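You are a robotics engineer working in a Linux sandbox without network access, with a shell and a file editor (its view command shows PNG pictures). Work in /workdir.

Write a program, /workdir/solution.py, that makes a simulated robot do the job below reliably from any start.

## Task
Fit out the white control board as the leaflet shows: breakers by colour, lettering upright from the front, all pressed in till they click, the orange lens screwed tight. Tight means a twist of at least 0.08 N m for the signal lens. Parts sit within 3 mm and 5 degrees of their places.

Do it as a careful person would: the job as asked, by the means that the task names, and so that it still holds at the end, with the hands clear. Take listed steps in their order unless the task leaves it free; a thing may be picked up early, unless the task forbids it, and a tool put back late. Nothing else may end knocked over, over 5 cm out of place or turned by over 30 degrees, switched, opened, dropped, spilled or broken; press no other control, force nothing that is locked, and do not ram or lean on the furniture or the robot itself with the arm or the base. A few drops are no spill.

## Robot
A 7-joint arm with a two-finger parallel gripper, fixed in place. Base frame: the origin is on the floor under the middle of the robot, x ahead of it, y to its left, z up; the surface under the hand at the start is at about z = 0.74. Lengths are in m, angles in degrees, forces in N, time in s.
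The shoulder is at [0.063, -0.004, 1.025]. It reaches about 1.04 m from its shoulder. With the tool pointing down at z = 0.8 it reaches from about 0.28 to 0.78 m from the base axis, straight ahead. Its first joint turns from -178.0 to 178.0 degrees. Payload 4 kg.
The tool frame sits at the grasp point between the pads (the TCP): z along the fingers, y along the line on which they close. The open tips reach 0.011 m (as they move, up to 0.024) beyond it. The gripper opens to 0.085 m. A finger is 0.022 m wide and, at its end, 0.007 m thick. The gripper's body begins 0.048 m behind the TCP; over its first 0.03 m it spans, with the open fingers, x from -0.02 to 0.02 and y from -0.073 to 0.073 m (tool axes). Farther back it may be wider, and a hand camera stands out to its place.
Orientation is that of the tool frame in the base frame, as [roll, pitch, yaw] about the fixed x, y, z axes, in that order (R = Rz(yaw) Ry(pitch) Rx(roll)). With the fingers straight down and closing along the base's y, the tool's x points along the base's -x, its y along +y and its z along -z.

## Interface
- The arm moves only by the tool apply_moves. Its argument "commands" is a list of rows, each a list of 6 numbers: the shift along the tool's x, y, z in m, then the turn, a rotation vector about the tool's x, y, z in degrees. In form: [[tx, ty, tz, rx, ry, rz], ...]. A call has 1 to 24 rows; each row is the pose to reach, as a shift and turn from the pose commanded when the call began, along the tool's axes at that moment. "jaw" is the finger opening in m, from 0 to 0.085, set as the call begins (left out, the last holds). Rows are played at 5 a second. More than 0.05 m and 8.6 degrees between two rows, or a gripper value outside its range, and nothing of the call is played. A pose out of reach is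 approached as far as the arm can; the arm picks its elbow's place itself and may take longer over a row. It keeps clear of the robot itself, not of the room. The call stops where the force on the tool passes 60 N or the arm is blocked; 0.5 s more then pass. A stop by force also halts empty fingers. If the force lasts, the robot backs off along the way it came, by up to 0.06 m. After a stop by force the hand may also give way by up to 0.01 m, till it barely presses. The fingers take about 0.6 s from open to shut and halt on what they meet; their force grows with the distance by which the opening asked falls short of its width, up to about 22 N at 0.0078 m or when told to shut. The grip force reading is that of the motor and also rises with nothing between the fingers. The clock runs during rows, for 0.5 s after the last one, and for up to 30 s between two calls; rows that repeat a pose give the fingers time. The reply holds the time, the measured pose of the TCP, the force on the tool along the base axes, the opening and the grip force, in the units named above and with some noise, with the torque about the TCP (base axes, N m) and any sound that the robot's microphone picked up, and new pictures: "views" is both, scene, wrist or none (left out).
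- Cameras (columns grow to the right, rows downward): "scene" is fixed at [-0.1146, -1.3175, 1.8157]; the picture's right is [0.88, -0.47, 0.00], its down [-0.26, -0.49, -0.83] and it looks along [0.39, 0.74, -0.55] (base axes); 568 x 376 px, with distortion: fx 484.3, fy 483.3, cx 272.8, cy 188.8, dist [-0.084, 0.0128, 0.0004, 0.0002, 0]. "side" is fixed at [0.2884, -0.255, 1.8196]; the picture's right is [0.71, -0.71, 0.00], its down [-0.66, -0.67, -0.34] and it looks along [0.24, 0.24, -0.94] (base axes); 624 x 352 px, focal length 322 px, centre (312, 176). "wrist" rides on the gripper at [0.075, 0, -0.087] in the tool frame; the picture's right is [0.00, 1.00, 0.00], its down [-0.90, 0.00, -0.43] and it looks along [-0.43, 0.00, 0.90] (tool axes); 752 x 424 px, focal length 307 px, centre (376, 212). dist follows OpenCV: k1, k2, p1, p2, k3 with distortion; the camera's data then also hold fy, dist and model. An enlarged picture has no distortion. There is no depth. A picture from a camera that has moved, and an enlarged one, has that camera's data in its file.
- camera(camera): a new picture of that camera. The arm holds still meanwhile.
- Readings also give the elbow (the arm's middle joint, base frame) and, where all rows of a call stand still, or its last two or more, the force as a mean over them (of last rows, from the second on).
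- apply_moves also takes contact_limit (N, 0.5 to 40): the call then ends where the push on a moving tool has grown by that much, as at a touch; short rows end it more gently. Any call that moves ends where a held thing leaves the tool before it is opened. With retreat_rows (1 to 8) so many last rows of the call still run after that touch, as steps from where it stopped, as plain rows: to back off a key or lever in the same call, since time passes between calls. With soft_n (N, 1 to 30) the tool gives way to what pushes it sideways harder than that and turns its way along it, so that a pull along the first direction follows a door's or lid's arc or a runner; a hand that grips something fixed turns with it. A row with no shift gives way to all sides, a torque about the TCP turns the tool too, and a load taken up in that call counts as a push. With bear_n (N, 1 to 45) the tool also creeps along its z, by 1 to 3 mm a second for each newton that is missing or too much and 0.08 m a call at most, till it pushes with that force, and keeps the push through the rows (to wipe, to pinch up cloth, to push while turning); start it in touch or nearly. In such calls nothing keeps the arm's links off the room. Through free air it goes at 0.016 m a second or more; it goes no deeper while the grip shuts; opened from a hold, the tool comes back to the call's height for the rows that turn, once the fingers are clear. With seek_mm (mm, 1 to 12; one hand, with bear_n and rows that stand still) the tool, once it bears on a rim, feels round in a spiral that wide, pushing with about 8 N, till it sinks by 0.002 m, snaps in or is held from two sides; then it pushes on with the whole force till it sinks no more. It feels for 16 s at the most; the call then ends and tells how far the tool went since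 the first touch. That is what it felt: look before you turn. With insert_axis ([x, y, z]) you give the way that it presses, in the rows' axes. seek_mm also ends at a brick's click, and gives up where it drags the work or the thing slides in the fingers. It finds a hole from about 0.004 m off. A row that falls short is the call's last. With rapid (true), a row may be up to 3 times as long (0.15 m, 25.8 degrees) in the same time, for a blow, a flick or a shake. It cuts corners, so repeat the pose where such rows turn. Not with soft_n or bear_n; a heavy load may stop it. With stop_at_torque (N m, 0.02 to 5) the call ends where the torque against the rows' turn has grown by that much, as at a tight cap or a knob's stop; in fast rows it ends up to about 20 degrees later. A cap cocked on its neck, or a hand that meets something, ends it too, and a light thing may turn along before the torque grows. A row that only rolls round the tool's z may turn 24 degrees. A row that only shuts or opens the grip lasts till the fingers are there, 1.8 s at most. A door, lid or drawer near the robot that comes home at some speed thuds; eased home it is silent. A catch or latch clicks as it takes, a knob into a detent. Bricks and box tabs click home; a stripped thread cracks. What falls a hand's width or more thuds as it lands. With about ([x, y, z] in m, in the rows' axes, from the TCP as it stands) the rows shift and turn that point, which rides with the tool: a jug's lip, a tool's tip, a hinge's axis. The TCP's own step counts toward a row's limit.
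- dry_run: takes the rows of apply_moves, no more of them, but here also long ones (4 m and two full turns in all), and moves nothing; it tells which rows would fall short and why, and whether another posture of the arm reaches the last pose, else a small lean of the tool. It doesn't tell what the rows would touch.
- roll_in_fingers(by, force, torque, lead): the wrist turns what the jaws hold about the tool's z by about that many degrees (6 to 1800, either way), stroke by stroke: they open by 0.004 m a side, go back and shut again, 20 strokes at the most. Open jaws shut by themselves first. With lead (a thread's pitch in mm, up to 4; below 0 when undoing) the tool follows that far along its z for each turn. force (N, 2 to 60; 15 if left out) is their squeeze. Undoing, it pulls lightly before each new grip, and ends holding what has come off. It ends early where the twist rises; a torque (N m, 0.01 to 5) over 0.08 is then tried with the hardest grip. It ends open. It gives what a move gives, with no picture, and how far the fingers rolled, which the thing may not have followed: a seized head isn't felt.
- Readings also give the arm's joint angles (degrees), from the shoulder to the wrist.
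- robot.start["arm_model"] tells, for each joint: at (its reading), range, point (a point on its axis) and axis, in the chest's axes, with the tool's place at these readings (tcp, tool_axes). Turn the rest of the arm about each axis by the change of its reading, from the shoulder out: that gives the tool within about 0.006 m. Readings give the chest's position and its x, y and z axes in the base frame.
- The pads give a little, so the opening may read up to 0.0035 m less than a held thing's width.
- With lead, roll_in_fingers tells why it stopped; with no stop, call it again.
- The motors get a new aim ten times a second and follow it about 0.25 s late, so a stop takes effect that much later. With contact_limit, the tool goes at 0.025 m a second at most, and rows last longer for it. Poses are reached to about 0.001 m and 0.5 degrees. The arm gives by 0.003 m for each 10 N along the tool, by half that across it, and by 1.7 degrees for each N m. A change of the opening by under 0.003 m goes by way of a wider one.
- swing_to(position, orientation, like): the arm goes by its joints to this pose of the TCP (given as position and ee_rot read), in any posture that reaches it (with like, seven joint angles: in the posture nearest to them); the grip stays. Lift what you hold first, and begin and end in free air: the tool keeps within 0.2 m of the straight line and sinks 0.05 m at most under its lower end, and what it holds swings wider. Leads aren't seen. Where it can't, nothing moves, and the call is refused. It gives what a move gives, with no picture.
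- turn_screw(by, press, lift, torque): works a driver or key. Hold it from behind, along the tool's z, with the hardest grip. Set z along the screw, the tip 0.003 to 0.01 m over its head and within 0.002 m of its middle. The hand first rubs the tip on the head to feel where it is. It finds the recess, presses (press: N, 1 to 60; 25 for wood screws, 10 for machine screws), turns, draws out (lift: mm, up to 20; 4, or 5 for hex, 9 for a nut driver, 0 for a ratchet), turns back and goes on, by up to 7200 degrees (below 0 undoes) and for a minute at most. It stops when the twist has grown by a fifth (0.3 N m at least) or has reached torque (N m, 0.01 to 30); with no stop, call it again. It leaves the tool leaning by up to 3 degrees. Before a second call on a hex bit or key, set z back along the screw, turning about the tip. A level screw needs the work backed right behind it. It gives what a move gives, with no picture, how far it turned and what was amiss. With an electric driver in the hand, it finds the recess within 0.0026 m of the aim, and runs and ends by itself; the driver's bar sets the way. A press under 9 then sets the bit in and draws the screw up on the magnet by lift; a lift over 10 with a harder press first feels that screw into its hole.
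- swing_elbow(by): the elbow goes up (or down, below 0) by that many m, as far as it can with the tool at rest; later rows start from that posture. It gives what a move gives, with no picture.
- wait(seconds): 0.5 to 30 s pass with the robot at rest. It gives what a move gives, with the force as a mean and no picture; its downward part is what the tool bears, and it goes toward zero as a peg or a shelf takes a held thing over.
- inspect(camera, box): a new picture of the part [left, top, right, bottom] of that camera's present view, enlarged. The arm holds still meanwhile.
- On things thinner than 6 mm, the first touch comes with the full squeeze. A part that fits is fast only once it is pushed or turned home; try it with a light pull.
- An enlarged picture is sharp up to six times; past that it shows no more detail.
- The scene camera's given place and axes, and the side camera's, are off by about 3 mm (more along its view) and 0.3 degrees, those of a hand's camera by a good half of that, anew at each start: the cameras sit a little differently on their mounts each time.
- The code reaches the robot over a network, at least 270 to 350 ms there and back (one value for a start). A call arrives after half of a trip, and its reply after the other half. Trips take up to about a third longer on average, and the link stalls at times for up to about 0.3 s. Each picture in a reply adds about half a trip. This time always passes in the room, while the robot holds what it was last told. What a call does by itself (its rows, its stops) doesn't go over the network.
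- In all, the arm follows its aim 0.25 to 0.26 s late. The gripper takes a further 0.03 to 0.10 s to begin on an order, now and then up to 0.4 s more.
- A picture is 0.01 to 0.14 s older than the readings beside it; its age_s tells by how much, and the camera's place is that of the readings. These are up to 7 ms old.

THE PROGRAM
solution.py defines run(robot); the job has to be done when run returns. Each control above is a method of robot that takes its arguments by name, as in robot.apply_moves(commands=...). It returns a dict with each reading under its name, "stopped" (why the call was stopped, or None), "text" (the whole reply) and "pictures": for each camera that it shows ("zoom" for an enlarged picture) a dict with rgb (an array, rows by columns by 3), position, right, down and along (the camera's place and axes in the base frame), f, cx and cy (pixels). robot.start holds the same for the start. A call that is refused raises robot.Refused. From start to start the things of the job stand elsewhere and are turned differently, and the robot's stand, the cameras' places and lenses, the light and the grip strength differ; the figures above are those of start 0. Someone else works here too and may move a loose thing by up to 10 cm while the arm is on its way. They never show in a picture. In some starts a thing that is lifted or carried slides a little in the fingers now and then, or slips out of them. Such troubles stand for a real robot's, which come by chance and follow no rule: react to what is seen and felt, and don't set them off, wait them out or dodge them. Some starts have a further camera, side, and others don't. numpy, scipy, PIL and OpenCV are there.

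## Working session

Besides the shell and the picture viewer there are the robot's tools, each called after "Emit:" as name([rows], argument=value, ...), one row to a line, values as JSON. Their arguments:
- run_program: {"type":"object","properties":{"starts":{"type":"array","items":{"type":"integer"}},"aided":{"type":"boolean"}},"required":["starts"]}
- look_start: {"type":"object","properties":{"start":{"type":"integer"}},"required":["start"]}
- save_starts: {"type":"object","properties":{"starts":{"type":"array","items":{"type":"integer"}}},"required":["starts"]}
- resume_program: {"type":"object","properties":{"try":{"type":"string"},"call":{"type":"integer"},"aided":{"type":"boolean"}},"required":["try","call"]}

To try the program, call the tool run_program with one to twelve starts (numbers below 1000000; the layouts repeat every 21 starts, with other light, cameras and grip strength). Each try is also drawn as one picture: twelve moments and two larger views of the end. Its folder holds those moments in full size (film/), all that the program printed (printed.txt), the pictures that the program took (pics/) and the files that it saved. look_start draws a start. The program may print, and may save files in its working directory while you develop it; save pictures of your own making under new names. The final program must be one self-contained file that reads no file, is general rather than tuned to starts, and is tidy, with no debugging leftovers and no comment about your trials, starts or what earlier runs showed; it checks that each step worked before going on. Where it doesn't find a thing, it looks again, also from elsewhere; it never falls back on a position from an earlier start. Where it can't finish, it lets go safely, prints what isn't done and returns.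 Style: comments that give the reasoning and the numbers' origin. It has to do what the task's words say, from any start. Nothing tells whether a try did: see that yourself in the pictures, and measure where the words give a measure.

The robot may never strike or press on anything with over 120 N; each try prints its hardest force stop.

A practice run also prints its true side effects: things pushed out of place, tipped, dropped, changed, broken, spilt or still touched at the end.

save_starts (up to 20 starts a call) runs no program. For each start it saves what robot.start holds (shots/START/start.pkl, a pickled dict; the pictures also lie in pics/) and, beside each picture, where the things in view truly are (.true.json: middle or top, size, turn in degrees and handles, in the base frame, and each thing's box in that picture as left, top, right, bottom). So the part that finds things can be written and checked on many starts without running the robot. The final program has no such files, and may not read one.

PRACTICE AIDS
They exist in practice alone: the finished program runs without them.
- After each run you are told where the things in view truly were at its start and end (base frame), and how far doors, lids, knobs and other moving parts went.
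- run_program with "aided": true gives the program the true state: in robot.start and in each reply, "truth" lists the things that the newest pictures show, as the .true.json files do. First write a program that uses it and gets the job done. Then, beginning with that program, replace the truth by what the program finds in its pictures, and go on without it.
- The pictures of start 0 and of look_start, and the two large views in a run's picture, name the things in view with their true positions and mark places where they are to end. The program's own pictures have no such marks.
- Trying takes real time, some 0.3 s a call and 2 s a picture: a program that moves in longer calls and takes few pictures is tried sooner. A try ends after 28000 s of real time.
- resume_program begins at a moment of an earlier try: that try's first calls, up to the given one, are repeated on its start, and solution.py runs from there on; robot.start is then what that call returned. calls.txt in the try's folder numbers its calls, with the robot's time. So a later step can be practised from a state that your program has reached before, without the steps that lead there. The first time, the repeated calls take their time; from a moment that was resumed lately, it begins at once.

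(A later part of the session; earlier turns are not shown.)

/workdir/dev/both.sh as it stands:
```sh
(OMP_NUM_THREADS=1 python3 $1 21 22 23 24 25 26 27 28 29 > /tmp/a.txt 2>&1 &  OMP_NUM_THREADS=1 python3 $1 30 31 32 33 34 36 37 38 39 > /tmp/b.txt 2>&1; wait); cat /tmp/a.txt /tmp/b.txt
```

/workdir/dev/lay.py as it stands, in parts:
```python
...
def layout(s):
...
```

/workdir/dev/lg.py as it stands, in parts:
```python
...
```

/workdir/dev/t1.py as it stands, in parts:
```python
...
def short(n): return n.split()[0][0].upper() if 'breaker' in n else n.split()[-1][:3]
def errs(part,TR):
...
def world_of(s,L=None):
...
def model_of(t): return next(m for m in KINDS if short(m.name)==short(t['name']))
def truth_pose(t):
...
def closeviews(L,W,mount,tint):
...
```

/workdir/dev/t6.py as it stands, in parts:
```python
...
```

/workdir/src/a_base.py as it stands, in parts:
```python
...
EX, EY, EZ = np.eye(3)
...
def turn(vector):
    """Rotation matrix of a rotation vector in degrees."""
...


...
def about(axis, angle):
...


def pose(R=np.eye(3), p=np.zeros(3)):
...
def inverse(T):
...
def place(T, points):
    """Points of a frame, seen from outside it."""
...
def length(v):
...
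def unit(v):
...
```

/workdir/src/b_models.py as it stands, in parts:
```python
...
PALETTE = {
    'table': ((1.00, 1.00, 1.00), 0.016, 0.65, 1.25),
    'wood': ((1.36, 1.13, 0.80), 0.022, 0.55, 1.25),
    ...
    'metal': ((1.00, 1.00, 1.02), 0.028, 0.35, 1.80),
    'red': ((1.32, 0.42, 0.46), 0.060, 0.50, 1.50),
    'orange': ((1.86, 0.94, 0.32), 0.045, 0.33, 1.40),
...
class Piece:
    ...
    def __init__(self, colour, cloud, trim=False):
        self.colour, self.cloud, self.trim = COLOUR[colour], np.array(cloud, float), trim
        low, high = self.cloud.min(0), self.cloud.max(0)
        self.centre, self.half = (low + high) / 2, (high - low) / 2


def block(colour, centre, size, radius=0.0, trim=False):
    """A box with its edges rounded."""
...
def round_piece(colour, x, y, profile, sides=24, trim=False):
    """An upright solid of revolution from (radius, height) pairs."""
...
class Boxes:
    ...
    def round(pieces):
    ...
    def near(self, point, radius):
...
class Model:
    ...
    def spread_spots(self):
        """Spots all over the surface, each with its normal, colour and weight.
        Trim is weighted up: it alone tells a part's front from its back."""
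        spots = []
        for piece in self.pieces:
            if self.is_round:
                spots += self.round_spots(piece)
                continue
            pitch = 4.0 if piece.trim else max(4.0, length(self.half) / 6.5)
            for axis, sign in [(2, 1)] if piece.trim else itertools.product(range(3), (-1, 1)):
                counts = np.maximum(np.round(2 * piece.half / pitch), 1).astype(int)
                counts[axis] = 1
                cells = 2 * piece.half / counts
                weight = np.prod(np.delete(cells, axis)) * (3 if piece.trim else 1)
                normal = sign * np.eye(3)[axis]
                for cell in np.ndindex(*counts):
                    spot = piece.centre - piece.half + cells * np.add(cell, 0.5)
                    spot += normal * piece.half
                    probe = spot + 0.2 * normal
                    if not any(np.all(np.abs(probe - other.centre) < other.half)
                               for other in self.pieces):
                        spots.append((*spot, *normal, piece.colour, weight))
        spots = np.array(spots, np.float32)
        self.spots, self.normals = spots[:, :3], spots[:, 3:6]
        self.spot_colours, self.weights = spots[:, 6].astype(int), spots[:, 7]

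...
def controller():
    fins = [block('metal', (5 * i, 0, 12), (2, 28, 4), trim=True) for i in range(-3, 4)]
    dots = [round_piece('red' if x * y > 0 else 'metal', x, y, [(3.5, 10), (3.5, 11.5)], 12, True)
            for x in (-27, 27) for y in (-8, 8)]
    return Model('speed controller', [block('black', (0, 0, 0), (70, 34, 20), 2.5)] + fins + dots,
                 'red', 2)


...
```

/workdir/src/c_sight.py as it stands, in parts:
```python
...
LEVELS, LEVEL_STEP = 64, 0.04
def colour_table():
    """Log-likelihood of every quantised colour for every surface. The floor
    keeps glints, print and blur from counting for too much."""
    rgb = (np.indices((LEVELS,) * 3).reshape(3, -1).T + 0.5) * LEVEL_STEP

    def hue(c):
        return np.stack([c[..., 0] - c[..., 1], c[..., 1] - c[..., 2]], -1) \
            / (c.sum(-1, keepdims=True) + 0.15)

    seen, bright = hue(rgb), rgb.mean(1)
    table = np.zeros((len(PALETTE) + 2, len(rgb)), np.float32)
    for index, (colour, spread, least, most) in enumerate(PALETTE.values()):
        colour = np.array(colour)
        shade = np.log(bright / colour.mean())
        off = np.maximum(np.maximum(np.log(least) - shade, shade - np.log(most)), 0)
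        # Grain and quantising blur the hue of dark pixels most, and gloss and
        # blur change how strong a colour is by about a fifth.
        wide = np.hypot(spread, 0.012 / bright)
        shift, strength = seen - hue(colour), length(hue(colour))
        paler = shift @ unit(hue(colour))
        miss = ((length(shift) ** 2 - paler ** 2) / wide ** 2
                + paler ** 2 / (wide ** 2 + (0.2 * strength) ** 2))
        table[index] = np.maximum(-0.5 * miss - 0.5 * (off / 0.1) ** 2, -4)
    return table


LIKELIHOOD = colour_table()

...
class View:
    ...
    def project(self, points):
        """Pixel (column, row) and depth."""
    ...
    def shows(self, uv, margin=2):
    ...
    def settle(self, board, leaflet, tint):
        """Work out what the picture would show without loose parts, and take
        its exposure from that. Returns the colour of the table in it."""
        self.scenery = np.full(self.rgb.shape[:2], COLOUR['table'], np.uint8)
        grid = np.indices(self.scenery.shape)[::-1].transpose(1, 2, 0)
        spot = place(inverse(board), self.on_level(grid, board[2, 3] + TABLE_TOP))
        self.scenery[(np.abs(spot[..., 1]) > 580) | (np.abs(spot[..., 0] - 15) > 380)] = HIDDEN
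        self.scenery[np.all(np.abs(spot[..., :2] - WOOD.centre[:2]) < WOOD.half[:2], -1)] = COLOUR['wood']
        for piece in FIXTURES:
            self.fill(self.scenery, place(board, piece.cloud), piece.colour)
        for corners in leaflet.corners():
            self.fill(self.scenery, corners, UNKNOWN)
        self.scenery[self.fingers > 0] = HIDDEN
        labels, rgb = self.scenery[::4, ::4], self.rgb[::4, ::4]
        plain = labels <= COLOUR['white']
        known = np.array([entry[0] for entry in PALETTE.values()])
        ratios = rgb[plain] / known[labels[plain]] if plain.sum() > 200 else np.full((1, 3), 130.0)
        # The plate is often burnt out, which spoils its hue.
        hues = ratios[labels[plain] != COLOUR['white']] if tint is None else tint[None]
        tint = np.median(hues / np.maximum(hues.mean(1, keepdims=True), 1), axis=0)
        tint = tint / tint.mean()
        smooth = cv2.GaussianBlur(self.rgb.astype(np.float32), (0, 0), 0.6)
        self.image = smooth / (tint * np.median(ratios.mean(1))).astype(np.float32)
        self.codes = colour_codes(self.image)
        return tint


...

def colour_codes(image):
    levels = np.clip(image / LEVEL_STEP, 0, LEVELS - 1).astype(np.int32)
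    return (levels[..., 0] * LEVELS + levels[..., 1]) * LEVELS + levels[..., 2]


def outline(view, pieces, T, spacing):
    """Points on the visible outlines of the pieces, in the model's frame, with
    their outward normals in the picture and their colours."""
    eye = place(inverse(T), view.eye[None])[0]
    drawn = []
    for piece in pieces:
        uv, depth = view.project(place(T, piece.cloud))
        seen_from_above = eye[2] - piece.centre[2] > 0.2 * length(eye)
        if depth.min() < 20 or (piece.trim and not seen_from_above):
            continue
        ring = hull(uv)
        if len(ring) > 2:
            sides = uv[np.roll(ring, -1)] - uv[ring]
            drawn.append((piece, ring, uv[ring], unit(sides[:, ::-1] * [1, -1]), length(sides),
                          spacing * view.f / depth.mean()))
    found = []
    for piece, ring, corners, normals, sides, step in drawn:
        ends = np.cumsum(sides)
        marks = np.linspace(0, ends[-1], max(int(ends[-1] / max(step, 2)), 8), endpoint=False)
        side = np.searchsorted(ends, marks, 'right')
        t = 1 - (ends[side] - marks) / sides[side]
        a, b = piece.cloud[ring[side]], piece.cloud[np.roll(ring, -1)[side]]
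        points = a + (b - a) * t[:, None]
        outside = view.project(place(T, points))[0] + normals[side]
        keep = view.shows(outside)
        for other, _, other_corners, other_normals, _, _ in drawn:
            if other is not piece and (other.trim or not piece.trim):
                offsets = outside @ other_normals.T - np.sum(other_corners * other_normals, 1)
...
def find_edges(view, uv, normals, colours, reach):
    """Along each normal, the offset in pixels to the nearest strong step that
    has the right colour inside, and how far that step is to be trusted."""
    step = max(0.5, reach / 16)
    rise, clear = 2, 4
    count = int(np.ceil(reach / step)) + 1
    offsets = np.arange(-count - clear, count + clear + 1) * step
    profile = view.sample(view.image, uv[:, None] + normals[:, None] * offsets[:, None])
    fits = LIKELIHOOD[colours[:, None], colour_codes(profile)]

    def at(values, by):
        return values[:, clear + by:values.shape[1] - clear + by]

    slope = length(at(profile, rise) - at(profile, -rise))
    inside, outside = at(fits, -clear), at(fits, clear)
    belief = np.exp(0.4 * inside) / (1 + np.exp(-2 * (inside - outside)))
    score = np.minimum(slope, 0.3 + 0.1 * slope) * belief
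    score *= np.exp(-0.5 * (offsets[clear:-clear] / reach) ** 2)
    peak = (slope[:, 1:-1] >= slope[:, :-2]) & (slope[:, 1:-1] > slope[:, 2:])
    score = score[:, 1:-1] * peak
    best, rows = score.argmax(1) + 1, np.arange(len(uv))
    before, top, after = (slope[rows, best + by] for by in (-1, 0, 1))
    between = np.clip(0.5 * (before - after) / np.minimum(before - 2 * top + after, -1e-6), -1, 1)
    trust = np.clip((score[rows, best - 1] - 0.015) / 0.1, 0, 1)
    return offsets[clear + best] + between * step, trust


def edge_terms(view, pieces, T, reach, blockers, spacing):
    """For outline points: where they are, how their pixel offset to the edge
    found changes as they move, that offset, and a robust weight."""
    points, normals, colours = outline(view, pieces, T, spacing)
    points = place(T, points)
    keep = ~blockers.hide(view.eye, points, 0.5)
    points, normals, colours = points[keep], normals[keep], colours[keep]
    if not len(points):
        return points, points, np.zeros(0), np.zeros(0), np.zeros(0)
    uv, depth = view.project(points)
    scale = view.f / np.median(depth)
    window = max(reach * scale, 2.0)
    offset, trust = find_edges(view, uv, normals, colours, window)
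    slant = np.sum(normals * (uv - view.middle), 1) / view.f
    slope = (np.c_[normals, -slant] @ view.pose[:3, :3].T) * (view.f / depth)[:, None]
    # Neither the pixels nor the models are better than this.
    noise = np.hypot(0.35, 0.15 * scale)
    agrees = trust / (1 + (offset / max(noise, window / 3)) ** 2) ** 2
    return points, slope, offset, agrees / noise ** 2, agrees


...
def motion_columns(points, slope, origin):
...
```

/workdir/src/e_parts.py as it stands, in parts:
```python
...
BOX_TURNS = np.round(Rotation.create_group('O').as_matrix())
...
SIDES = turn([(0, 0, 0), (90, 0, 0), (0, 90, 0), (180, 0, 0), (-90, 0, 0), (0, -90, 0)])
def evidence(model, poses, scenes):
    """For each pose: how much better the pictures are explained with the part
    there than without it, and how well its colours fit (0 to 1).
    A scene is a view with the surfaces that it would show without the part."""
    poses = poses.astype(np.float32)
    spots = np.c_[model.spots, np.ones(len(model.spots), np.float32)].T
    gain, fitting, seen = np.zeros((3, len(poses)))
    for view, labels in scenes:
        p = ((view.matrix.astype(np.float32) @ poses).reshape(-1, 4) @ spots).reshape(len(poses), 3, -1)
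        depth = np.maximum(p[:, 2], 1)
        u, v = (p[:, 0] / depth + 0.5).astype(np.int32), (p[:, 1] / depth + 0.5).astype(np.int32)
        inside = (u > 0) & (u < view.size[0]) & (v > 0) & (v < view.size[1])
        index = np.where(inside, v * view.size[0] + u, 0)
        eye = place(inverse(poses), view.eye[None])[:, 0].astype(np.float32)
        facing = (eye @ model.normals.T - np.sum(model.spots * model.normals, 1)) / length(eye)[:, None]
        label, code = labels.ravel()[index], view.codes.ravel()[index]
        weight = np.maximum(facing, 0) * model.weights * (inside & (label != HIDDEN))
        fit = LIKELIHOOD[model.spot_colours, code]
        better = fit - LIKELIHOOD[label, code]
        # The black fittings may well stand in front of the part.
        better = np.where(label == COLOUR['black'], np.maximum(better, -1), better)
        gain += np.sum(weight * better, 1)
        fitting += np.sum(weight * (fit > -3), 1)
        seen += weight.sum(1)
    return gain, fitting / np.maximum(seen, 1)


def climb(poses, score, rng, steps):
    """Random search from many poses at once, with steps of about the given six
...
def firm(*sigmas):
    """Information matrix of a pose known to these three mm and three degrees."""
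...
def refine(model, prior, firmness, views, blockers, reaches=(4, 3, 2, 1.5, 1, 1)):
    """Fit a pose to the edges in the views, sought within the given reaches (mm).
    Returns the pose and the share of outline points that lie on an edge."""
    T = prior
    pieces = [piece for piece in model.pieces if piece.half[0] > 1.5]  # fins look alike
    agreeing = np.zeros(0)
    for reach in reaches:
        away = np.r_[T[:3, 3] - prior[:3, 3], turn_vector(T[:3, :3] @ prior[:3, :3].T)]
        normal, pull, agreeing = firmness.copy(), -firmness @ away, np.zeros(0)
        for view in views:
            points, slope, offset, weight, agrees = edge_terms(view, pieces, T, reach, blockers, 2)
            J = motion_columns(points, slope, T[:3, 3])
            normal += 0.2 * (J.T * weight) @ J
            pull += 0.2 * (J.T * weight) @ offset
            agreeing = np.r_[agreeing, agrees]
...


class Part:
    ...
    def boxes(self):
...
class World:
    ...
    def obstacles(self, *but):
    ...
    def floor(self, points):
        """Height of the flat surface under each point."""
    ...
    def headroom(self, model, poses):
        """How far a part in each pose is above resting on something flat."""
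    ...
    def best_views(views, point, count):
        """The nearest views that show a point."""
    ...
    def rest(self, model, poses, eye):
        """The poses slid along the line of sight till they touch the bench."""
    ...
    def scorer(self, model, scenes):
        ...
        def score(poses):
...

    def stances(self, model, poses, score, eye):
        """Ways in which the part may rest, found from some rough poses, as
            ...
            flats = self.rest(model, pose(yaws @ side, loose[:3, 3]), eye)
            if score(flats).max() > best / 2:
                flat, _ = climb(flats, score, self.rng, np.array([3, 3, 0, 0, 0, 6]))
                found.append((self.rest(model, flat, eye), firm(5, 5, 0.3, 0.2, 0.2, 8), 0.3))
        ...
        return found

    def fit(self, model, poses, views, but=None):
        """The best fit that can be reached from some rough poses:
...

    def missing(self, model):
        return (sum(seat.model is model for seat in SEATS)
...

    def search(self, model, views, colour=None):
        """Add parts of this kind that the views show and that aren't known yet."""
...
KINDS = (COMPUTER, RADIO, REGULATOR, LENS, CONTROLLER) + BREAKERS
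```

View /workdir/m.png

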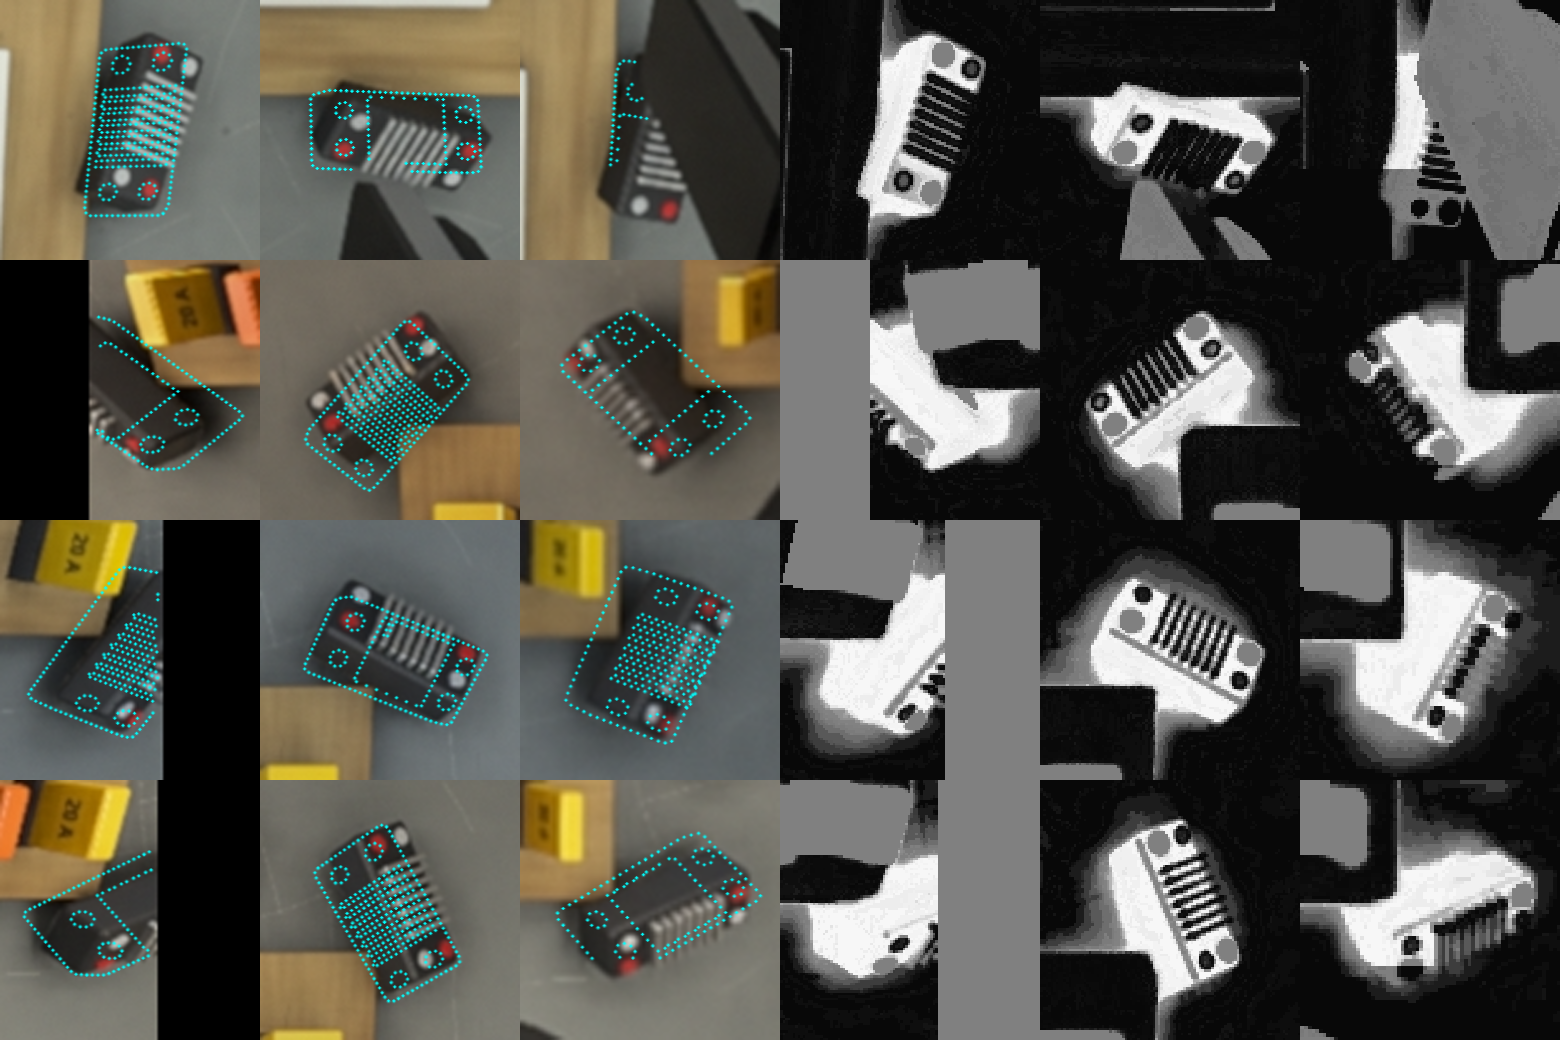

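```bash
cd /workdir && python3 - <<'E'
p='src/b_models.py'; s=open(p).read()
s=s.replace("'table': ((1.00, 1.00, 1.00), 0.016, 0.65, 1.25),","'table': ((1.00, 1.00, 1.00), 0.016, 0.58, 1.25),")
s=s.replace("    'red': ((1.32","    'fins': ((1.00, 1.00, 1.00), 0.028, 0.80, 2.00),\n    'red': ((1.32")
s=s.replace('''    fins = [block('metal', (5 * i, 0, 12), (2, 28, 4), trim=True) for i in range(-3, 4)]
    dots = [round_piece('red' if x * y > 0 else 'metal', x, y,''','''    fins = block('fins', (0, 0, 12), (32, 28, 4), trim=True)
    # Seven fins side by side: a patch to know it by, but no outline to fit.
    fins.sharp, fins.weight = False, 1
    dots = [round_piece('red' if x * y > 0 else 'fins', x, y,''')
s=s.replace('''(70, 34, 20), 2.5)] + fins + dots,''','''(70, 34, 20), 2.5), fins] + dots,''')
s=s.replace('''        self.centre, self.half = (low + high) / 2, (high - low) / 2
''','''        self.centre, self.half = (low + high) / 2, (high - low) / 2
        # Trim counts for more: it alone tells a part's front from its back.
        self.sharp, self.weight = True, 4 if trim else 1
''')
s=s.replace('''        """Spots all over the surface, each with its normal, colour and weight.
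        Trim is weighted up: it alone tells a part's front from its back."""''','''        """Spots all over the surface, each with its normal, colour and weight."""''')
s=s.replace("* (3 if piece.trim else 1)","* piece.weight")
s=s.replace("pitch = 4.0 if piece.trim else","pitch = 3.5 if piece.weight > 1 else")
open(p,'w').write(s)
p='src/c_sight.py'; s=open(p).read()
s=s.replace('''    return table


LIKELIHOOD''','''    # A second half serves where red is burnt out and may truly be any higher.
    cube = table.reshape(len(table), LEVELS, -1)
    burnt = np.maximum.accumulate(cube[:, ::-1], axis=1)[:, ::-1]
    return np.c_[table, burnt.reshape(table.shape)]


LIKELIHOOD''')
s=s.replace('''        self.image = smooth / (tint * np.median(ratios.mean(1))).astype(np.float32)
        self.codes = colour_codes(self.image)
        return tint
''','''        exposure = (tint * np.median(ratios.mean(1))).astype(np.float32)
        self.image, self.burnt = smooth / exposure, 240 / exposure[0]
        self.codes = self.encode(self.image)
        return tint

    def encode(self, colours):
        """The columns of LIKELIHOOD that these colours fall in."""
        red, green, blue = np.moveaxis(np.clip(colours / LEVEL_STEP, 0, LEVELS - 1).astype(np.int32), -1, 0)
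        return (((colours[..., 0] > self.burnt) * LEVELS + red) * LEVELS + green) * LEVELS + blue
''')
a=s.index("def colour_codes("); b=s.index("def outline(")
s=s[:a]+s[b:]
s=s.replace("colour_codes(profile)","view.encode(profile)")
s=s.replace('''    for piece, ring, corners, normals, sides, step in drawn:
''','''    for piece, ring, corners, normals, sides, step in drawn:
        if not piece.sharp:
            continue
''')
open(p,'w').write(s)
p='src/e_parts.py'; s=open(p).read()
s=s.replace("    pieces = [piece for piece in model.pieces if piece.half[0] > 1.5]  # fins look alike\n","")
s=s.replace("edge_terms(view, pieces, T, reach, blockers, 2)","edge_terms(view, model.pieces, T, reach, blockers, 2)")
s=s.replace("better = fit - LIKELIHOOD[label, code]","# The scenery counts a little less, so that a wrong colour always costs.\n        better = fit - 0.7 * LIKELIHOOD[label, code]")
open(p,'w').write(s)
E
cd dev; bash both.sh t6.py
```

```text
21 found 16 t 9.9 fits 30 missing []
22 found 16 t 10.7 fits 30 missing []
23 found 16 t 9.0 fits 28 missing []
    rej rad [2.58 0.35 0.81 0.1 ] None
24 found 16 t 12.8 fits 37 missing []
    com [1.77 0.7  0.96 0.1 ] [-0.16  0.58 -3.82] 0 2 7 1 1.59 0.73 t8 c0.0 | 1.77 0.70 t9 c0.1
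    rej O [1.24 0.37 0.41 0.5 ] None
    rej O [1.24 0.37 0.41 0.5 ] None
25 found 16 t 11.2 fits 36 missing []
    Y [2.3  0.48 0.8  0.5 ] [ 0.39  0.38 -0.55] -0 0 0 2 1.85 0.64 t8 c0.0 | 2.20 0.56 t20 c0.1 | 2.15 0.45 t0 c0.3 | 2.30 0.48 t0 c0.5
26 found 16 t 10.0 fits 32 missing []
    rad [4.07 0.77 0.97 0.1 ] [-0.06 -0.58 -2.18] 0 -1 8 1 3.99 0.78 t7 c0.0 | 4.07 0.77 t7 c0.1 | 3.98 0.62 t0 c0.3 | 3.04 0.65 t180 c0.3
27 found 16 t 8.2 fits 31 missing []
    G [3.09 0.6  0.9  0.  ] [-0.3  -0.16 -1.96] 0 29 53 2 3.09 0.60 t82 c0.0 | 2.99 0.54 t81 c0.1 | 2.18 0.34 t0 c0.3 | 2.78 0.41 t90 c0.3 | 1.97 0.24 t90 c0.3
28 found 16 t 9.3 fits 27 missing []
    com [1.73 0.65 0.87 0.1 ] [ 0.67  0.45 -2.84] -0 1 11 2 1.60 0.65 t12 c0.0 | 1.73 0.65 t12 c0.1
    O [3.71 0.42 0.92 0.3 ] [ 0.65  1.03 -1.1 ] 0 -0 90 3 3.54 0.48 t84 c0.0 | 3.61 0.47 t85 c0.1 | 3.71 0.42 t90 c0.3 | 1.90 0.12 t90 c0.3
    G [2.78 0.73 0.85 0.1 ] [ 0.05 -0.81 -2.64] -1 3 5 3 2.68 0.75 t6 c0.0 | 2.78 0.73 t8 c0.1 | 2.25 0.47 t0 c0.3 | 1.66 0.24 t90 c0.3 | 2.44 0.42 t0 c0.5
29 found 16 t 12.7 fits 40 missing []
    rej com [0.16 0.36 0.78 0.1 ] None
    con [2.52 0.8  0.85 0.  ] [ 0.39 -0.58 -3.72] 0 0 11 1 2.52 0.80 t11 c0.0 | 2.49 0.78 t10 c0.1
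30 found 16 t 12.1 fits 34 missing []
31 found 16 t 9.2 fits 28 missing []
    com [1.39 0.53 0.9  0.1 ] [-0.25  1.05 -2.45] -2 3 0 2 1.39 0.52 t1 c0.0 | 1.39 0.53 t3 c0.1
    len [3.41 0.83 1.   0.1 ] [-0.21  0.66 -0.01] 0 6 0 3 3.24 0.80 t6 c0.0 | 3.41 0.83 t6 c0.1 | 2.85 0.48 t0 c0.3
    con [0.74 0.48 0.67 0.1 ] [-0.84  0.25 -0.26] 0 -1 14 2 0.70 0.53 t13 c0.0 | 0.74 0.48 t13 c0.1
    G [1.97 0.41 0.63 0.5 ] [-0.06  0.46 -0.87] 0 0 0 2 1.59 0.43 t7 c0.0 | 1.78 0.46 t7 c0.1 | 1.86 0.39 t0 c0.3 | 1.97 0.41 t0 c0.5
32 found 16 t 9.5 fits 31 missing []
    com [2.63 0.45 0.85 0.3 ] [ 0.34  0.71 -1.33] 0 180 0 3 2.28 0.29 t33 c0.0 | 2.39 0.28 t33 c0.1 | 2.63 0.45 t180 c0.3
33 found 16 t 9.5 fits 33 missing []
34 found 16 t 10.1 fits 30 missing []
36 found 16 t 9.2 fits 31 missing []
    O [3.74 0.69 0.92 0.1 ] [-0.29 -0.18 -1.74] 0 9 53 3 3.31 0.65 t52 c0.0 | 3.74 0.69 t62 c0.1 | 2.57 0.28 t0 c0.3 | 2.90 0.32 t90 c0.3 | 2.67 0.35 t90 c0.3
37 found 16 t 12.4 fits 38 missing []
38 found 16 t 10.0 fits 31 missing []
39 found 16 t 11.9 fits 36 missing []
    rej O [1.06 0.4  0.41 0.5 ] None
```

```bash
cd /workdir && python3 - <<'E'
p='src/e_parts.py'; s=open(p).read()
s=s.replace('''            if score(flats).max() > best / 2:
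''','''            if side[2, 2] > 0.5 or score(flats).max() > best - 1:
''')
open(p,'w').write(s)
E
cd dev; cat > t12.py <<'E'
from t1 import *
E=[]
for s in map(int,sys.argv[1:]):
    W,V,mount,tint,L=world_of(s); TR=layout(s%21); t0=time.time()
    for m in KINDS: W.search(m,V)
    print(s,len(W.parts))
    for t,v in closeviews(L,W,mount,tint):
        p=min(W.parts,key=lambda p:length(p.centre-np.array(t['centre'])*1e3)); o=[]; bad=False
        for vs in ([v],[v]+p.views[:2]):
            r=W.fit(p.model,p.pose[None],vs,p)
            if r:
                _,e,dy,dt=errs(r[1],TR); o.append('%s %s %.0f %.0f'%(np.array(W.last),e.round(1),dy,dt)); bad|=length(e)>1.8 or abs(dy)>2 or abs(dt)>3 or W.last[1]<.55
            else: o.append('none %s'%np.array(W.last)); bad=True
        if bad: print('  ',short(t['name']),t['tilt'],' || '.join(o))
E
bash both.sh t12.py
```

```text
21 16
   reg 30 [4.17 0.85 0.95 0.1 ] [-0.4  0.2 -2.4] -0 -1 || [3.43 0.71 0.9  0.1 ] [ 0.  -0.  -1.7] -1 -0
22 16
   rad 13 [4.33 0.89 0.92 0.1 ] [-0.3 -0.3 -1.8] 0 -0 || [4.18 0.86 0.86 0.1 ] [-0.3 -0.2 -1.3] 0 0
   reg 24 [4.64 0.93 0.92 0.1 ] [-0.2  0.4 -1.9] -0 -0 || [3.93 0.76 0.91 0.1 ] [-0.3 -0.1 -0.6] 0 0
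   con 16 [2.37 0.65 0.83 0.1 ] [ 0.1  0.2 -2.5] 0 -0 || [2.06 0.57 0.87 0.1 ] [-0.7 -0.3 -0.7] 0 -2
   com 0 [4.76 0.67 0.95 0.3 ] [-0.  -0.6 -0.6] -0 0 || [4.26 0.54 0.92 0.3 ] [-0.2 -0.5 -0.6] -0 0
   con 11 [1.76 0.71 0.81 0.1 ] [ 0.3  0.3 -2. ] 0 -2 || [1.75 0.68 0.82 0.1 ] [ 0.4  0.1 -1.3] 0 -1
23 16
   len 0 [3.88 0.94 1.   0.  ] [ 0.2  0.6 -1.7] 0 4 || [2.93 0.71 0.96 0.3 ] [ 0.1 -0.2 -0.7] 0 0
24 16
   len 0 [4.37 0.8  1.   0.3 ] [-0.8 -0.2 -1.2] 0 0 || [4.23 0.81 1.   0.1 ] [-0.1  0.2 -0.2] 0 3
   G 53 [2.93 0.47 0.89 0.3 ] [-1.8  6.2 -7.7] 0 37 || [2.73 0.45 0.87 0.1 ] [ 0.4  0.1 -2.7] 0 26
   O 13 [1.83 0.73 0.93 0.  ] [-0.5 -2.1 -3.7] 4 6 || [2.7  0.82 0.97 0.1 ] [ 0.6 -0.3 -0.3] 0 -0
   com 7 none [2.23 0.39 0.96 0.3 ] || [1.78 0.44 0.96 0.1 ] [3.4 2.8 5.3] -0 9
25 16
   con 0 [2.46 0.9  0.8  0.1 ] [-0.4 -0.7 -2.6] -0 1 || [2.82 0.79 0.9  0.3 ] [-0.1 -0.  -0.7] -0 0
   O 90 [4.26 0.76 0.96 0.  ] [-1.2 -0.1 -3.2] 0 -4 || [4.15 0.67 0.97 0.3 ] [ 0.   0.2 -0.5] 0 0
26 16
   len 0 [4.4  0.98 1.   0.1 ] [-0.2  0.4 -0.4] 0 3 || [2.59 0.51 0.98 0.3 ] [-0.   0.1 -1.2] 0 0
   Y 90 [4.24 0.49 0.97 0.3 ] [ 0.1  0.4 -0.8] 0 -0 || [3.68 0.57 0.95 0.3 ] [ 0.2  0.1 -0.4] 0 0
   O 90 [4.48 0.88 0.96 0.  ] [-0.7  0.2 -3.1] 0 2 || [4.15 0.74 0.95 0.3 ] [ 0.1  0.1 -1.1] 0 -0
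   con 0 [4.11 0.91 0.81 0.1 ] [-0.4 -0.6 -2.5] -0 1 || [4.01 0.78 0.83 0.3 ] [-0.  -0.1 -0.9] -0 0
   com 0 [3.37 0.52 0.94 0.3 ] [ 0.2 -0.  -0.9] 0 0 || [3.51 0.63 0.91 0.3 ] [ 0.1 -0.1 -1.2] 0 0
27 16
   len 0 [4.38 0.87 1.   0.  ] [-0.   0.4  0.7] 0 11 || [3.71 0.77 0.97 0.3 ] [-0.  -0.1 -0.4] 0 0
   O 90 [4.31 0.97 0.94 0.  ] [-1.1  0.1 -2.7] 0 5 || [4.15 0.69 0.95 0.3 ] [ 0.3  0.4 -0.3] 0 0
   G 53 [2.92 0.71 0.77 0.  ] [-1.  -0.4 -3.4] 0 -1 || [3.54 0.83 0.83 0.1 ] [-0.1 -0.1 -0.8] 0 -1
   O 14 [2.89 0.88 0.95 0.1 ] [-1.1 -0.6 -3.2] 0 -1 || [2.95 0.81 0.98 0.1 ] [ 0.2  0.  -0. ] -1 -1
28 16
   reg 17 [4.67 0.77 0.96 0.1 ] [ 1.   0.4 -2.6] -0 -1 || [3.76 0.7  0.89 0.1 ] [ 0.8  0.2 -1.9] 1 -0
   con 23 [2.59 0.73 0.83 0.1 ] [-0.6  0.7 -2.6] 1 -1 || [2.47 0.6  0.88 0.1 ] [-0.3  0.5 -1.8] 1 -0
   len 0 [4.57 0.89 1.   0.3 ] [ 0.8  1.1 -1.6] 0 0 || [3.3  0.56 1.   0.3 ] [ 0.5  0.7 -1.4] 0 0
   rad 11 [4.55 0.82 0.91 0.1 ] [ 0.4  0.4 -2.6] 0 0 || [3.98 0.7  0.89 0.1 ] [ 0.4  0.2 -1.6] 0 -0
   O 49 [3.54 0.79 0.87 0.1 ] [-0.4  0.9 -1.9] 0 1 || [2.93 0.7  0.87 0.1 ] [-0.2  0.7 -1.1] 0 -1
   G 5 [2.7  0.88 0.87 0.  ] [-0.3  0.2 -4.7] -3 5 || [2.51 0.75 0.84 0.  ] [-0.1 -0.  -2. ] -1 0
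   O 90 [4.2  0.8  0.96 0.  ] [-1.3  1.7 -4.1] 0 0 || [3.76 0.4  0.93 0.3 ] [ 0.2  1.  -1.1] 0 0
   com 11 [3.46 0.62 0.96 0.1 ] [-0.3 -0.9 -2.8] 0 -0 || [2.08 0.53 0.89 0.1 ] [ 0.3 -0.5 -2.3] 0 -1
29 16
   con 11 [2.99 0.72 0.84 0.1 ] [ 1.2  0.2 -1.9] 0 -0 || [2.44 0.58 0.85 0.1 ] [ 0.2  0.2 -0.8] 0 0
   Y 90 [4.48 0.85 0.97 0.  ] [ 0.2  0.1 -2.9] 0 1 || [3.83 0.58 0.94 0.3 ] [ 0.7 -0.6 -0.2] 0 -0
30 16
   len 0 [4.23 0.87 1.   0.1 ] [ 0.3 -0.3 -0.1] 0 3 || [3.77 0.74 0.96 0.3 ] [ 0.3 -0.8 -0.6] 0 0
31 16
   len 0 [4.37 0.87 1.   0.3 ] [ 0.3  1.2 -1.4] 0 0 || [3.31 0.6  1.   0.3 ] [ 0.1  1.  -1.3] 0 0
   con 14 [2.54 0.77 0.83 0.1 ] [-1.7 -0.6 -2.6] 0 -2 || [1.32 0.54 0.73 0.1 ] [-0.9  0.3 -0.2] 0 -3
   com 0 [2.55 0.54 0.97 0.3 ] [-0.3 -0.1 -1.1] -0 0 || [1.97 0.48 0.93 0.3 ] [-0.3  0.1 -0.8] -0 0
32 16
   len 0 [3.85 0.66 1.   0.1 ] [ 0.6 -0.9  4. ] 0 29 || [4.14 0.76 0.98 0.3 ] [-0.1 -0.  -0.6] 0 0
   com 0 [4.57 0.63 0.93 0.3 ] [ 0.  -0.2 -0.4] 1 0 || [4.27 0.52 0.92 0.3 ] [ 0.1 -0.2 -0.5] 0 0
33 16
   O 107 [3.94 0.91 0.87 0.1 ] [-0.5 -0.2 -0.4] 0 7 || [3.38 0.76 0.85 0.1 ] [-0.2 -0.3  0.3] 0 7
34 16
   Y 90 [3.63 0.56 0.96 0.1 ] [-7.9 -4.4  3.9] 0 3 || [3.93 0.59 0.93 0.3 ] [-0.6 -0.8 -0.3] 0 0
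   len 0 [3.86 0.67 1.   0.1 ] [-0.3  0.4  0.8] 0 8 || [3.02 0.7  0.97 0.1 ] [-0.3 -0.   0.7] 0 2
   con 12 [1.93 0.67 0.84 0.1 ] [-0.8 -1.  -2.8] 0 -3 || [2.08 0.63 0.87 0.  ] [-0.2 -0.6 -1.3] 0 -0
36 16
   G 14 [2.7  0.98 0.96 0.1 ] [-0.9  0.4 -3.5] 0 -1 || [2.67 0.83 0.96 0.  ] [ 0.1 -0.7 -0.4] 1 -2
   O 53 none [3.06 0.38 0.84 0.3 ] || [3.52 0.65 0.91 0.1 ] [-0.1 -0.1 -1.5] 0 0
   con 25 [2.39 0.81 0.8  0.1 ] [-0.9  0.6 -1.9] -0 -0 || [2.48 0.84 0.84 0.1 ] [-0.7  0.6 -1.8] -0 1
37 16
   con 10 [2.76 0.84 0.81 0.1 ] [ 0.2  1.3 -1.6] 0 0 || [2.17 0.69 0.85 0.1 ] [-0.2  0.9 -0.3] 0 1
   Y 90 none [3.3  0.35 0.97 0.3 ] || [2.56 0.45 0.8  0.3 ] [ 0.3  0.9 -0.2] 0 -0
38 16
   con 28 [2.91 0.78 0.87 0.1 ] [-0.5  0.1 -2.7] -0 -1 || [2.44 0.62 0.88 0.1 ] [-0.4 -0.2 -1.9] -0 -1
   len 0 [3.66 0.75 1.   0.1 ] [ 0.5  1.1 -0.5] 0 6 || [2.78 0.78 0.98 0.1 ] [ 0.3  0.5 -0.4] 0 1
   com 0 [4.27 0.76 0.96 0.1 ] [-0.2 -0.8 -2.4] -0 2 || [3.35 0.58 0.92 0.3 ] [-0.2 -0.3 -1.5] -0 0
39 16
   len 0 [4.7  0.98 1.   0.1 ] [0.7 0.6 0.7] 0 10 || [3.46 0.74 0.97 0.3 ] [ 0.5  0.1 -0.3] 0 0
   O 90 [3.74 0.71 0.97 0.  ] [-1.   0.7 -3.4] 0 -0 || [3.3  0.48 0.93 0.3 ] [ 0.2  1.1 -0.7] 0 -0
```

```bash
cd /workdir/dev; cat > t13.py <<'E'
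from t1 import *
from collections import defaultdict
D=defaultdict(list)
for s in (21,25,27,29,30,32,33,36,39,26):
    W,V,mount,tint,L=world_of(s); TR=layout(s%21); CV=[v for t,v in closeviews(L,W,mount,tint)]
    flat=[t for t in TR if t['tilt']==0]; W.parts=[Part(model_of(t),truth_pose(t),[]) for t in flat]
    for p in W.parts:
        bl=W.obstacles(p).near(p.centre,90)
        for v in W.best_views(V+CV,p.centre,5):
            if not v.shows(v.project(place(p.pose,p.model.cloud))[0]).all(): continue
            P,sl,off,w,a=edge_terms(v,p.model.pieces[:1],p.pose,2,bl,1.5)
            if len(P)<20: continue
            sc=v.f/v.project(p.centre)[1]; loc=place(inverse(p.pose),P); up=loc[:,2]>0
            n=unit(sl); J=np.c_[n@v.pose[:3,:2],up,~up]; wt=a
            x=np.linalg.solve((J.T*wt)@J+np.diag([3,3,1e-3,1e-3]),(J.T*wt)@off)
            D[short(p.model.name)].append((sc,x[2]/sc,x[3]/sc,np.mean(a[up]>.3) if up.any() else np.nan,np.mean(a[~up]>.3) if (~up).any() else np.nan))
for k,d in D.items():
    d=np.array(d); print(k,*[ '%d %s'%(m.sum(),np.nanmedian(d[m],0)) for m in (d[:,0]<.75,(d[:,0]>=.75)&(d[:,0]<1.2),d[:,0]>=1.2) if m.any()],sep='  ')
E
python3 t13.py
```

```text
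G  10 [ 0.62 -0.31 -0.08  0.69  0.62]  35 [ 0.94 -0.25 -0.08  0.67  0.47]  21 [ 1.6  -0.21 -0.09  0.79  0.53]
O  21 [ 0.62 -0.12 -0.03  0.88  0.72]  61 [ 0.94 -0.16 -0.08  0.65  0.7 ]  38 [ 1.6  -0.21 -0.04  0.82  0.92]
com  10 [ 0.61 -0.19 -0.04  0.47  0.65]  10 [ 0.88 -0.41 -0.11  0.38  0.3 ]  14 [ 1.5  -0.21 -0.1   0.44  0.54]
rad  2 [ 0.59 -0.24 -0.23  0.72  0.89]  3 [ 0.87 -0.05 -0.42  0.29  0.81]  5 [ 1.48 -0.16 -0.24  0.84  0.36]
len  5 [ 0.61  0.17 -0.42  0.74  0.74]  9 [ 0.89 -0.11 -0.35  0.91  0.39]  22 [ 1.5   0.01 -0.12  0.92  0.75]
con  14 [ 0.6  -0.14 -0.25  0.45  0.9 ]  44 [ 0.86 -0.12 -0.2   0.6   0.87]  58 [ 1.48 -0.3  -0.2   0.63  0.81]
Y  8 [ 0.62 -0.17  0.04  0.84  0.66]  28 [ 0.94 -0.32 -0.15  0.64  0.48]  23 [ 1.66 -0.27 -0.06  0.79  0.96]
reg  4 [ 0.6  -0.45 -0.26  0.84  0.96]  10 [ 0.86 -0.24 -0.21  0.6   0.87]  13 [ 1.5  -0.26 -0.22  0.91  0.87]
```

```bash
cd /workdir && python3 - <<'E'
p='src/c_sight.py'; s=open(p).read()
s=s.replace('''    offset, trust = find_edges(view, uv, normals, colours, window)
''','''    # Rounded edges darken, so outlines show about 0.2 mm inside the true ones.
    offset, trust = find_edges(view, uv - 0.2 * scale * normals, normals, colours, window)
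''')
open(p,'w').write(s)
p='src/e_parts.py'; s=open(p).read()
a=s.index("    def stances("); b=s.index("    def missing(")
s=s[:a]+'''    def propped(self, model, T, eye):
        """A pose at any tilt, and its firmness: the lowest corner touches the
        bench, unless it is so high that it must lie on something else."""
        loose = firm(5, 5, 5, 8, 8, 8)
        if self.headroom(model, T) > 6:
            return T, loose
        corners = model.boxes.at(T).corners().reshape(-1, 3)
        lowest = corners[(corners[:, 2] - self.floor(corners)).argmin()]
        touch = motion_columns(lowest[None], EZ[None], T[:3, 3])
        return self.rest(model, T, eye), loose + touch.T @ touch

    def stances(self, model, poses, score, eye):
        """Ways in which the part may rest, found from some rough poses, as
        (pose, firmness, credit). The less freedom, the more credit."""
        loose, _ = climb(poses, score, self.rng, np.array([4, 4, 4, 12, 12, 12]))
        # A box has nearly the same outline when turned over, so try that too.
        flips = self.rest(model, loose @ pose(BOX_TURNS), eye)
        loose, best = climb(np.r_[loose[None], flips], score, self.rng, np.array([2, 2, 2, 6, 6, 6]))
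        found = [(*self.propped(model, T, eye), 0.0) for T in (loose, poses[score(poses).argmax()])]
        yaws = about(EZ, np.arange(0, 360, 7.5))
        for side in SIDES[:3 if len(model.twins) > 1 else None]:
            flats = self.rest(model, pose(yaws @ side, loose[:3, 3]), eye)
            if side[2, 2] > 0.5 or score(flats).max() > best - 1:
                flat, _ = climb(flats, score, self.rng, np.array([3, 3, 0, 0, 0, 6]))
                # The lens can't stay tilted, though its outline hardly shows that.
                found.append((self.rest(model, flat, eye), firm(5, 5, 0.3, 0.2, 0.2, 8),
                              0.6 if model.is_round else 0.25))
        for spot in self.board @ BREAKER_SPOTS if model in BREAKERS else ():
            if length(spot[:3, 3] - loose[:3, 3]) < 15:
                found.append((spot, firm(0.4, 0.4, 0.3, 0.5, 0.5, 1), 0.45))
        return found

    def fit(self, model, poses, views, but=None):
        """The best fit that can be reached from some rough poses:
        (merit, part), or None if it doesn't look like such a part."""
        scenes, eye = self.scenes(views, but), views[0].eye
        score, obstacles = self.scorer(model, scenes), self.obstacles(but)

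        def judge(rough, firmness, credit):
            T, share = refine(model, rough, firmness, views, obstacles.near(rough[:3, 3], 90))
            return score(T[None])[0] + 2 * share + credit, share, T, credit

        results = [judge(*stance) for stance in self.stances(model, poses, score, eye)]
        merit, share, T, credit = max(results, key=lambda result: result[0])
        if 0.25 < share < 0.65 and merit > 1:
            # A poor outline often means that the tilt is wrong.
            rocked = T @ pose(turn([(a, 0, 0) for a in (-30, -12, 12, 30)] + [(0, -12, 0), (0, 12, 0)]))
            results += [judge(*self.propped(model, rough, eye), 0.0) for rough in rocked]
            merit, share, T, credit = max(results, key=lambda result: result[0])
        colours = evidence(model, T[None], scenes)[1][0]
        self.last = (merit, share, colours, credit); self.all = results
        return (merit, Part(model, T, views)) if share > 0.4 and colours > 0.5 else None

'''+s[b:]
open(p,'w').write(s)
E
cd dev; sed -i 's/length(e)>1.8 or/length(e)>2.2 or/; s/W.last\[1\]<.55/W.last[1]<.5/' t12.py;  bash both.sh t12.py; python3 t1.py
```

```text
21 16
22 16
23 16
24 16
   G 53 [3.08 0.63 0.95 0.  ] [-0.8  6.7 -2.5] 0 53 || [3.02 0.65 0.83 0.  ] [ 0.6 -0.4 -0.7] 0 -0
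   O 13 [2.6  0.93 0.92 0.  ] [-0.1 -1.2 -2.7] 0 -1 || [2.53 0.71 0.96 0.  ] [ 0.7 -0.3 -0.2] 0 -1
   com 7 [2.43 0.64 0.95 0.  ] [ 0.7 -0.2 -1.7] -0 0 || [1.66 0.43 0.96 0.  ] [3.4 3.5 8.2] 0 13
25 16
26 16
   Y 90 [4.2  0.49 0.97 0.25] [-0.1  0.6 -0.6] 0 -0 || [3.77 0.65 0.95 0.25] [ 0.1  0.1 -0. ] 0 0
27 16
   O 90 [4.4  0.92 0.94 0.  ] [-0.1  0.2  0.1] 0 5 || [4.29 0.78 0.95 0.25] [0.2 0.3 0.1] 0 0
   O 14 [2.47 0.7  0.94 0.  ] [-1.   0.7 -2.8] 0 -8 || [2.81 0.79 0.97 0.  ] [-0.   0.   0.4] 1 -0
28 16
   G 5 [2.64 0.86 0.84 0.  ] [-0.3  0.3 -3.2] -2 2 || [2.63 0.8  0.86 0.  ] [ 0.1 -0.1 -2.3] -1 2
   O 90 [4.22 0.62 0.96 0.25] [-0.2  1.1 -1.1] 0 0 || [3.75 0.42 0.93 0.25] [ 0.  1. -1.] 0 0
29 16
30 16
31 16
   con 14 [2.57 0.78 0.85 0.  ] [-1.5 -0.4 -1.9] 0 -2 || [1.29 0.54 0.74 0.  ] [-1.1 -0.1 -1. ] 0 -0
   com 0 [2.52 0.55 0.96 0.25] [-0.3  0.  -0.9] -0 0 || [1.94 0.5  0.93 0.25] [-0.3  0.1 -0.7] -0 0
32 16
   com 0 [4.34 0.5  0.95 0.25] [-0.1 -0.  -0.1] 1 0 || [4.09 0.46 0.92 0.25] [ 0.2 -0.2 -0.2] 0 0
33 16
   O 107 [3.8  0.89 0.87 0.  ] [-0.4 -0.2  0. ] 0 6 || [3.39 0.82 0.84 0.  ] [-0.3 -0.3  0.1] 0 6
34 16
   com 0 [2.98 0.47 0.95 0.25] [ 0.5 -0.6 -0.2] 0 0 || [2.84 0.55 0.92 0.25] [ 0.2 -0.5 -0.2] 0 0
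36 16
   G 14 [2.52 0.91 0.93 0.  ] [-1.  -0.2 -3.1] 1 -3 || [2.56 0.78 0.96 0.  ] [ 0.  -0.8 -0.2] 1 -2
   rad 17 [3.85 0.68 0.9  0.  ] [-0.5 -0.9  0. ] -0 3 || [3.61 0.74 0.86 0.  ] [-0.3 -0.5 -0.8] -0 1
37 16
   Y 90 [3.41 0.42 0.97 0.25] [ 0.1  0.5 -0.4] 0 -0 || [2.69 0.55 0.8  0.25] [ 0.2  0.7 -0.1] 0 0
38 16
39 16
21 0.82 [-0. -0.] [ 0.13  0.24 -0.31] 0.03 [ 75.52   1.06 -86.76] [-0.11  0.08 -0.1 ] 0.56 0.2 0.9
22 0.85 [ 0. -2.] [-0.46 -0.25 -0.29] -0.00 [ 76.86  -0.1  -87.26] [-0.06 -0.06  0.05] 0.58 0.2 0.9
23 0.82 [-0. -2.] [ 0.15 -0.11 -0.5 ] 0.00 [ 76.97  -0.58 -86.99] [-0.05 -0.08 -0.16] 0.58 0.2 0.9
24 0.75 [-0. -8.] [ 0.39 -0.02 -0.6 ] -0.01 [ 76.9   -2.23 -86.58] [ 0.04 -0.36  0.  ] 0.62 0.2 0.9
25 0.80 [-0. -4.] [ 0.   -0.18 -0.4 ] -0.04 [ 75.    -0.79 -86.57] [-0.07 -0.05  0.1 ] 0.67 0.2 0.9
26 0.78 [4. 4.] [ 0.05 -0.4  -0.55] 0.01 [ 73.15   3.27 -86.58] [-0.02  0.05 -0.04] 0.67 0.2 1.0
27 0.77 [-0.  4.] [ 0.21 -0.09  0.2 ] -0.01 [ 77.21   0.7  -91.13] [-0.    0.11  0.14] 0.69 0.3 1.2
28 0.81 [4. 0.] [ 0.18  0.14 -1.11] 0.02 [ 73.23  -1.65 -87.31] [-0.02  0.01  0.01] 0.62 0.2 1.0
29 0.82 [4. 0.] [ 0.1  -0.34 -0.33] -0.00 [ 74.1    1.17 -86.65] [-0.01  0.07  0.01] 0.69 0.2 0.9
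30 0.85 [2. 0.] [ 0.48 -0.61 -0.02] -0.02 [ 77.02   0.43 -88.25] [-0.14  0.1  -0.07] 0.71 0.2 0.8
31 0.77 [-0. -4.] [-0.2   0.03 -0.78] 0.01 [ 76.58  -0.09 -86.98] [ 0.06 -0.14  0.03] 0.58 0.2 0.8
32 0.80 [-0.  0.] [ 0.23 -0.44 -0.18] -0.05 [ 74.32   1.11 -83.71] [-0.12 -0.09  0.09] 0.72 0.2 0.9
33 0.81 [-0.  2.] [ 0.09 -0.08 -0.49] 0.00 [ 74.48   0.54 -87.49] [-0.01  0.04 -0.06] 0.69 0.2 0.9
34 0.82 [-0. -0.] [-0.05 -0.46 -0.24] 0.04 [ 73.58   0.71 -85.26] [ 0.12 -0.06 -0.  ] 0.67 0.2 1.0
35 0.80 [-0.  0.] [-0.3   0.09  0.26] -0.01 [ 73.03  -0.56 -85.64] [ 0.1   0.12 -0.03] 0.71 0.2 0.8
36 0.83 [-0.  0.] [-0.16 -0.42 -0.38] -0.03 [ 75.34   1.11 -87.71] [0.02 0.   0.02] 0.72 0.2 0.9
37 0.83 [-0.  0.] [ 0.3   0.04 -0.33] -0.04 [ 75.74  -0.08 -84.4 ] [-0.18 -0.04  0.04] 0.59 0.2 1.0
38 0.82 [-0. -4.] [-0.01 -0.29 -1.01] -0.01 [ 76.54  -1.39 -87.61] [-0.08 -0.13 -0.01] 0.60 0.2 0.9
39 0.78 [-0.  0.] [ 0.12  0.19 -0.16] 0.04 [ 72.7   -1.01 -84.67] [-0.04 -0.02 -0.2 ] 0.63 0.2 0.9
```

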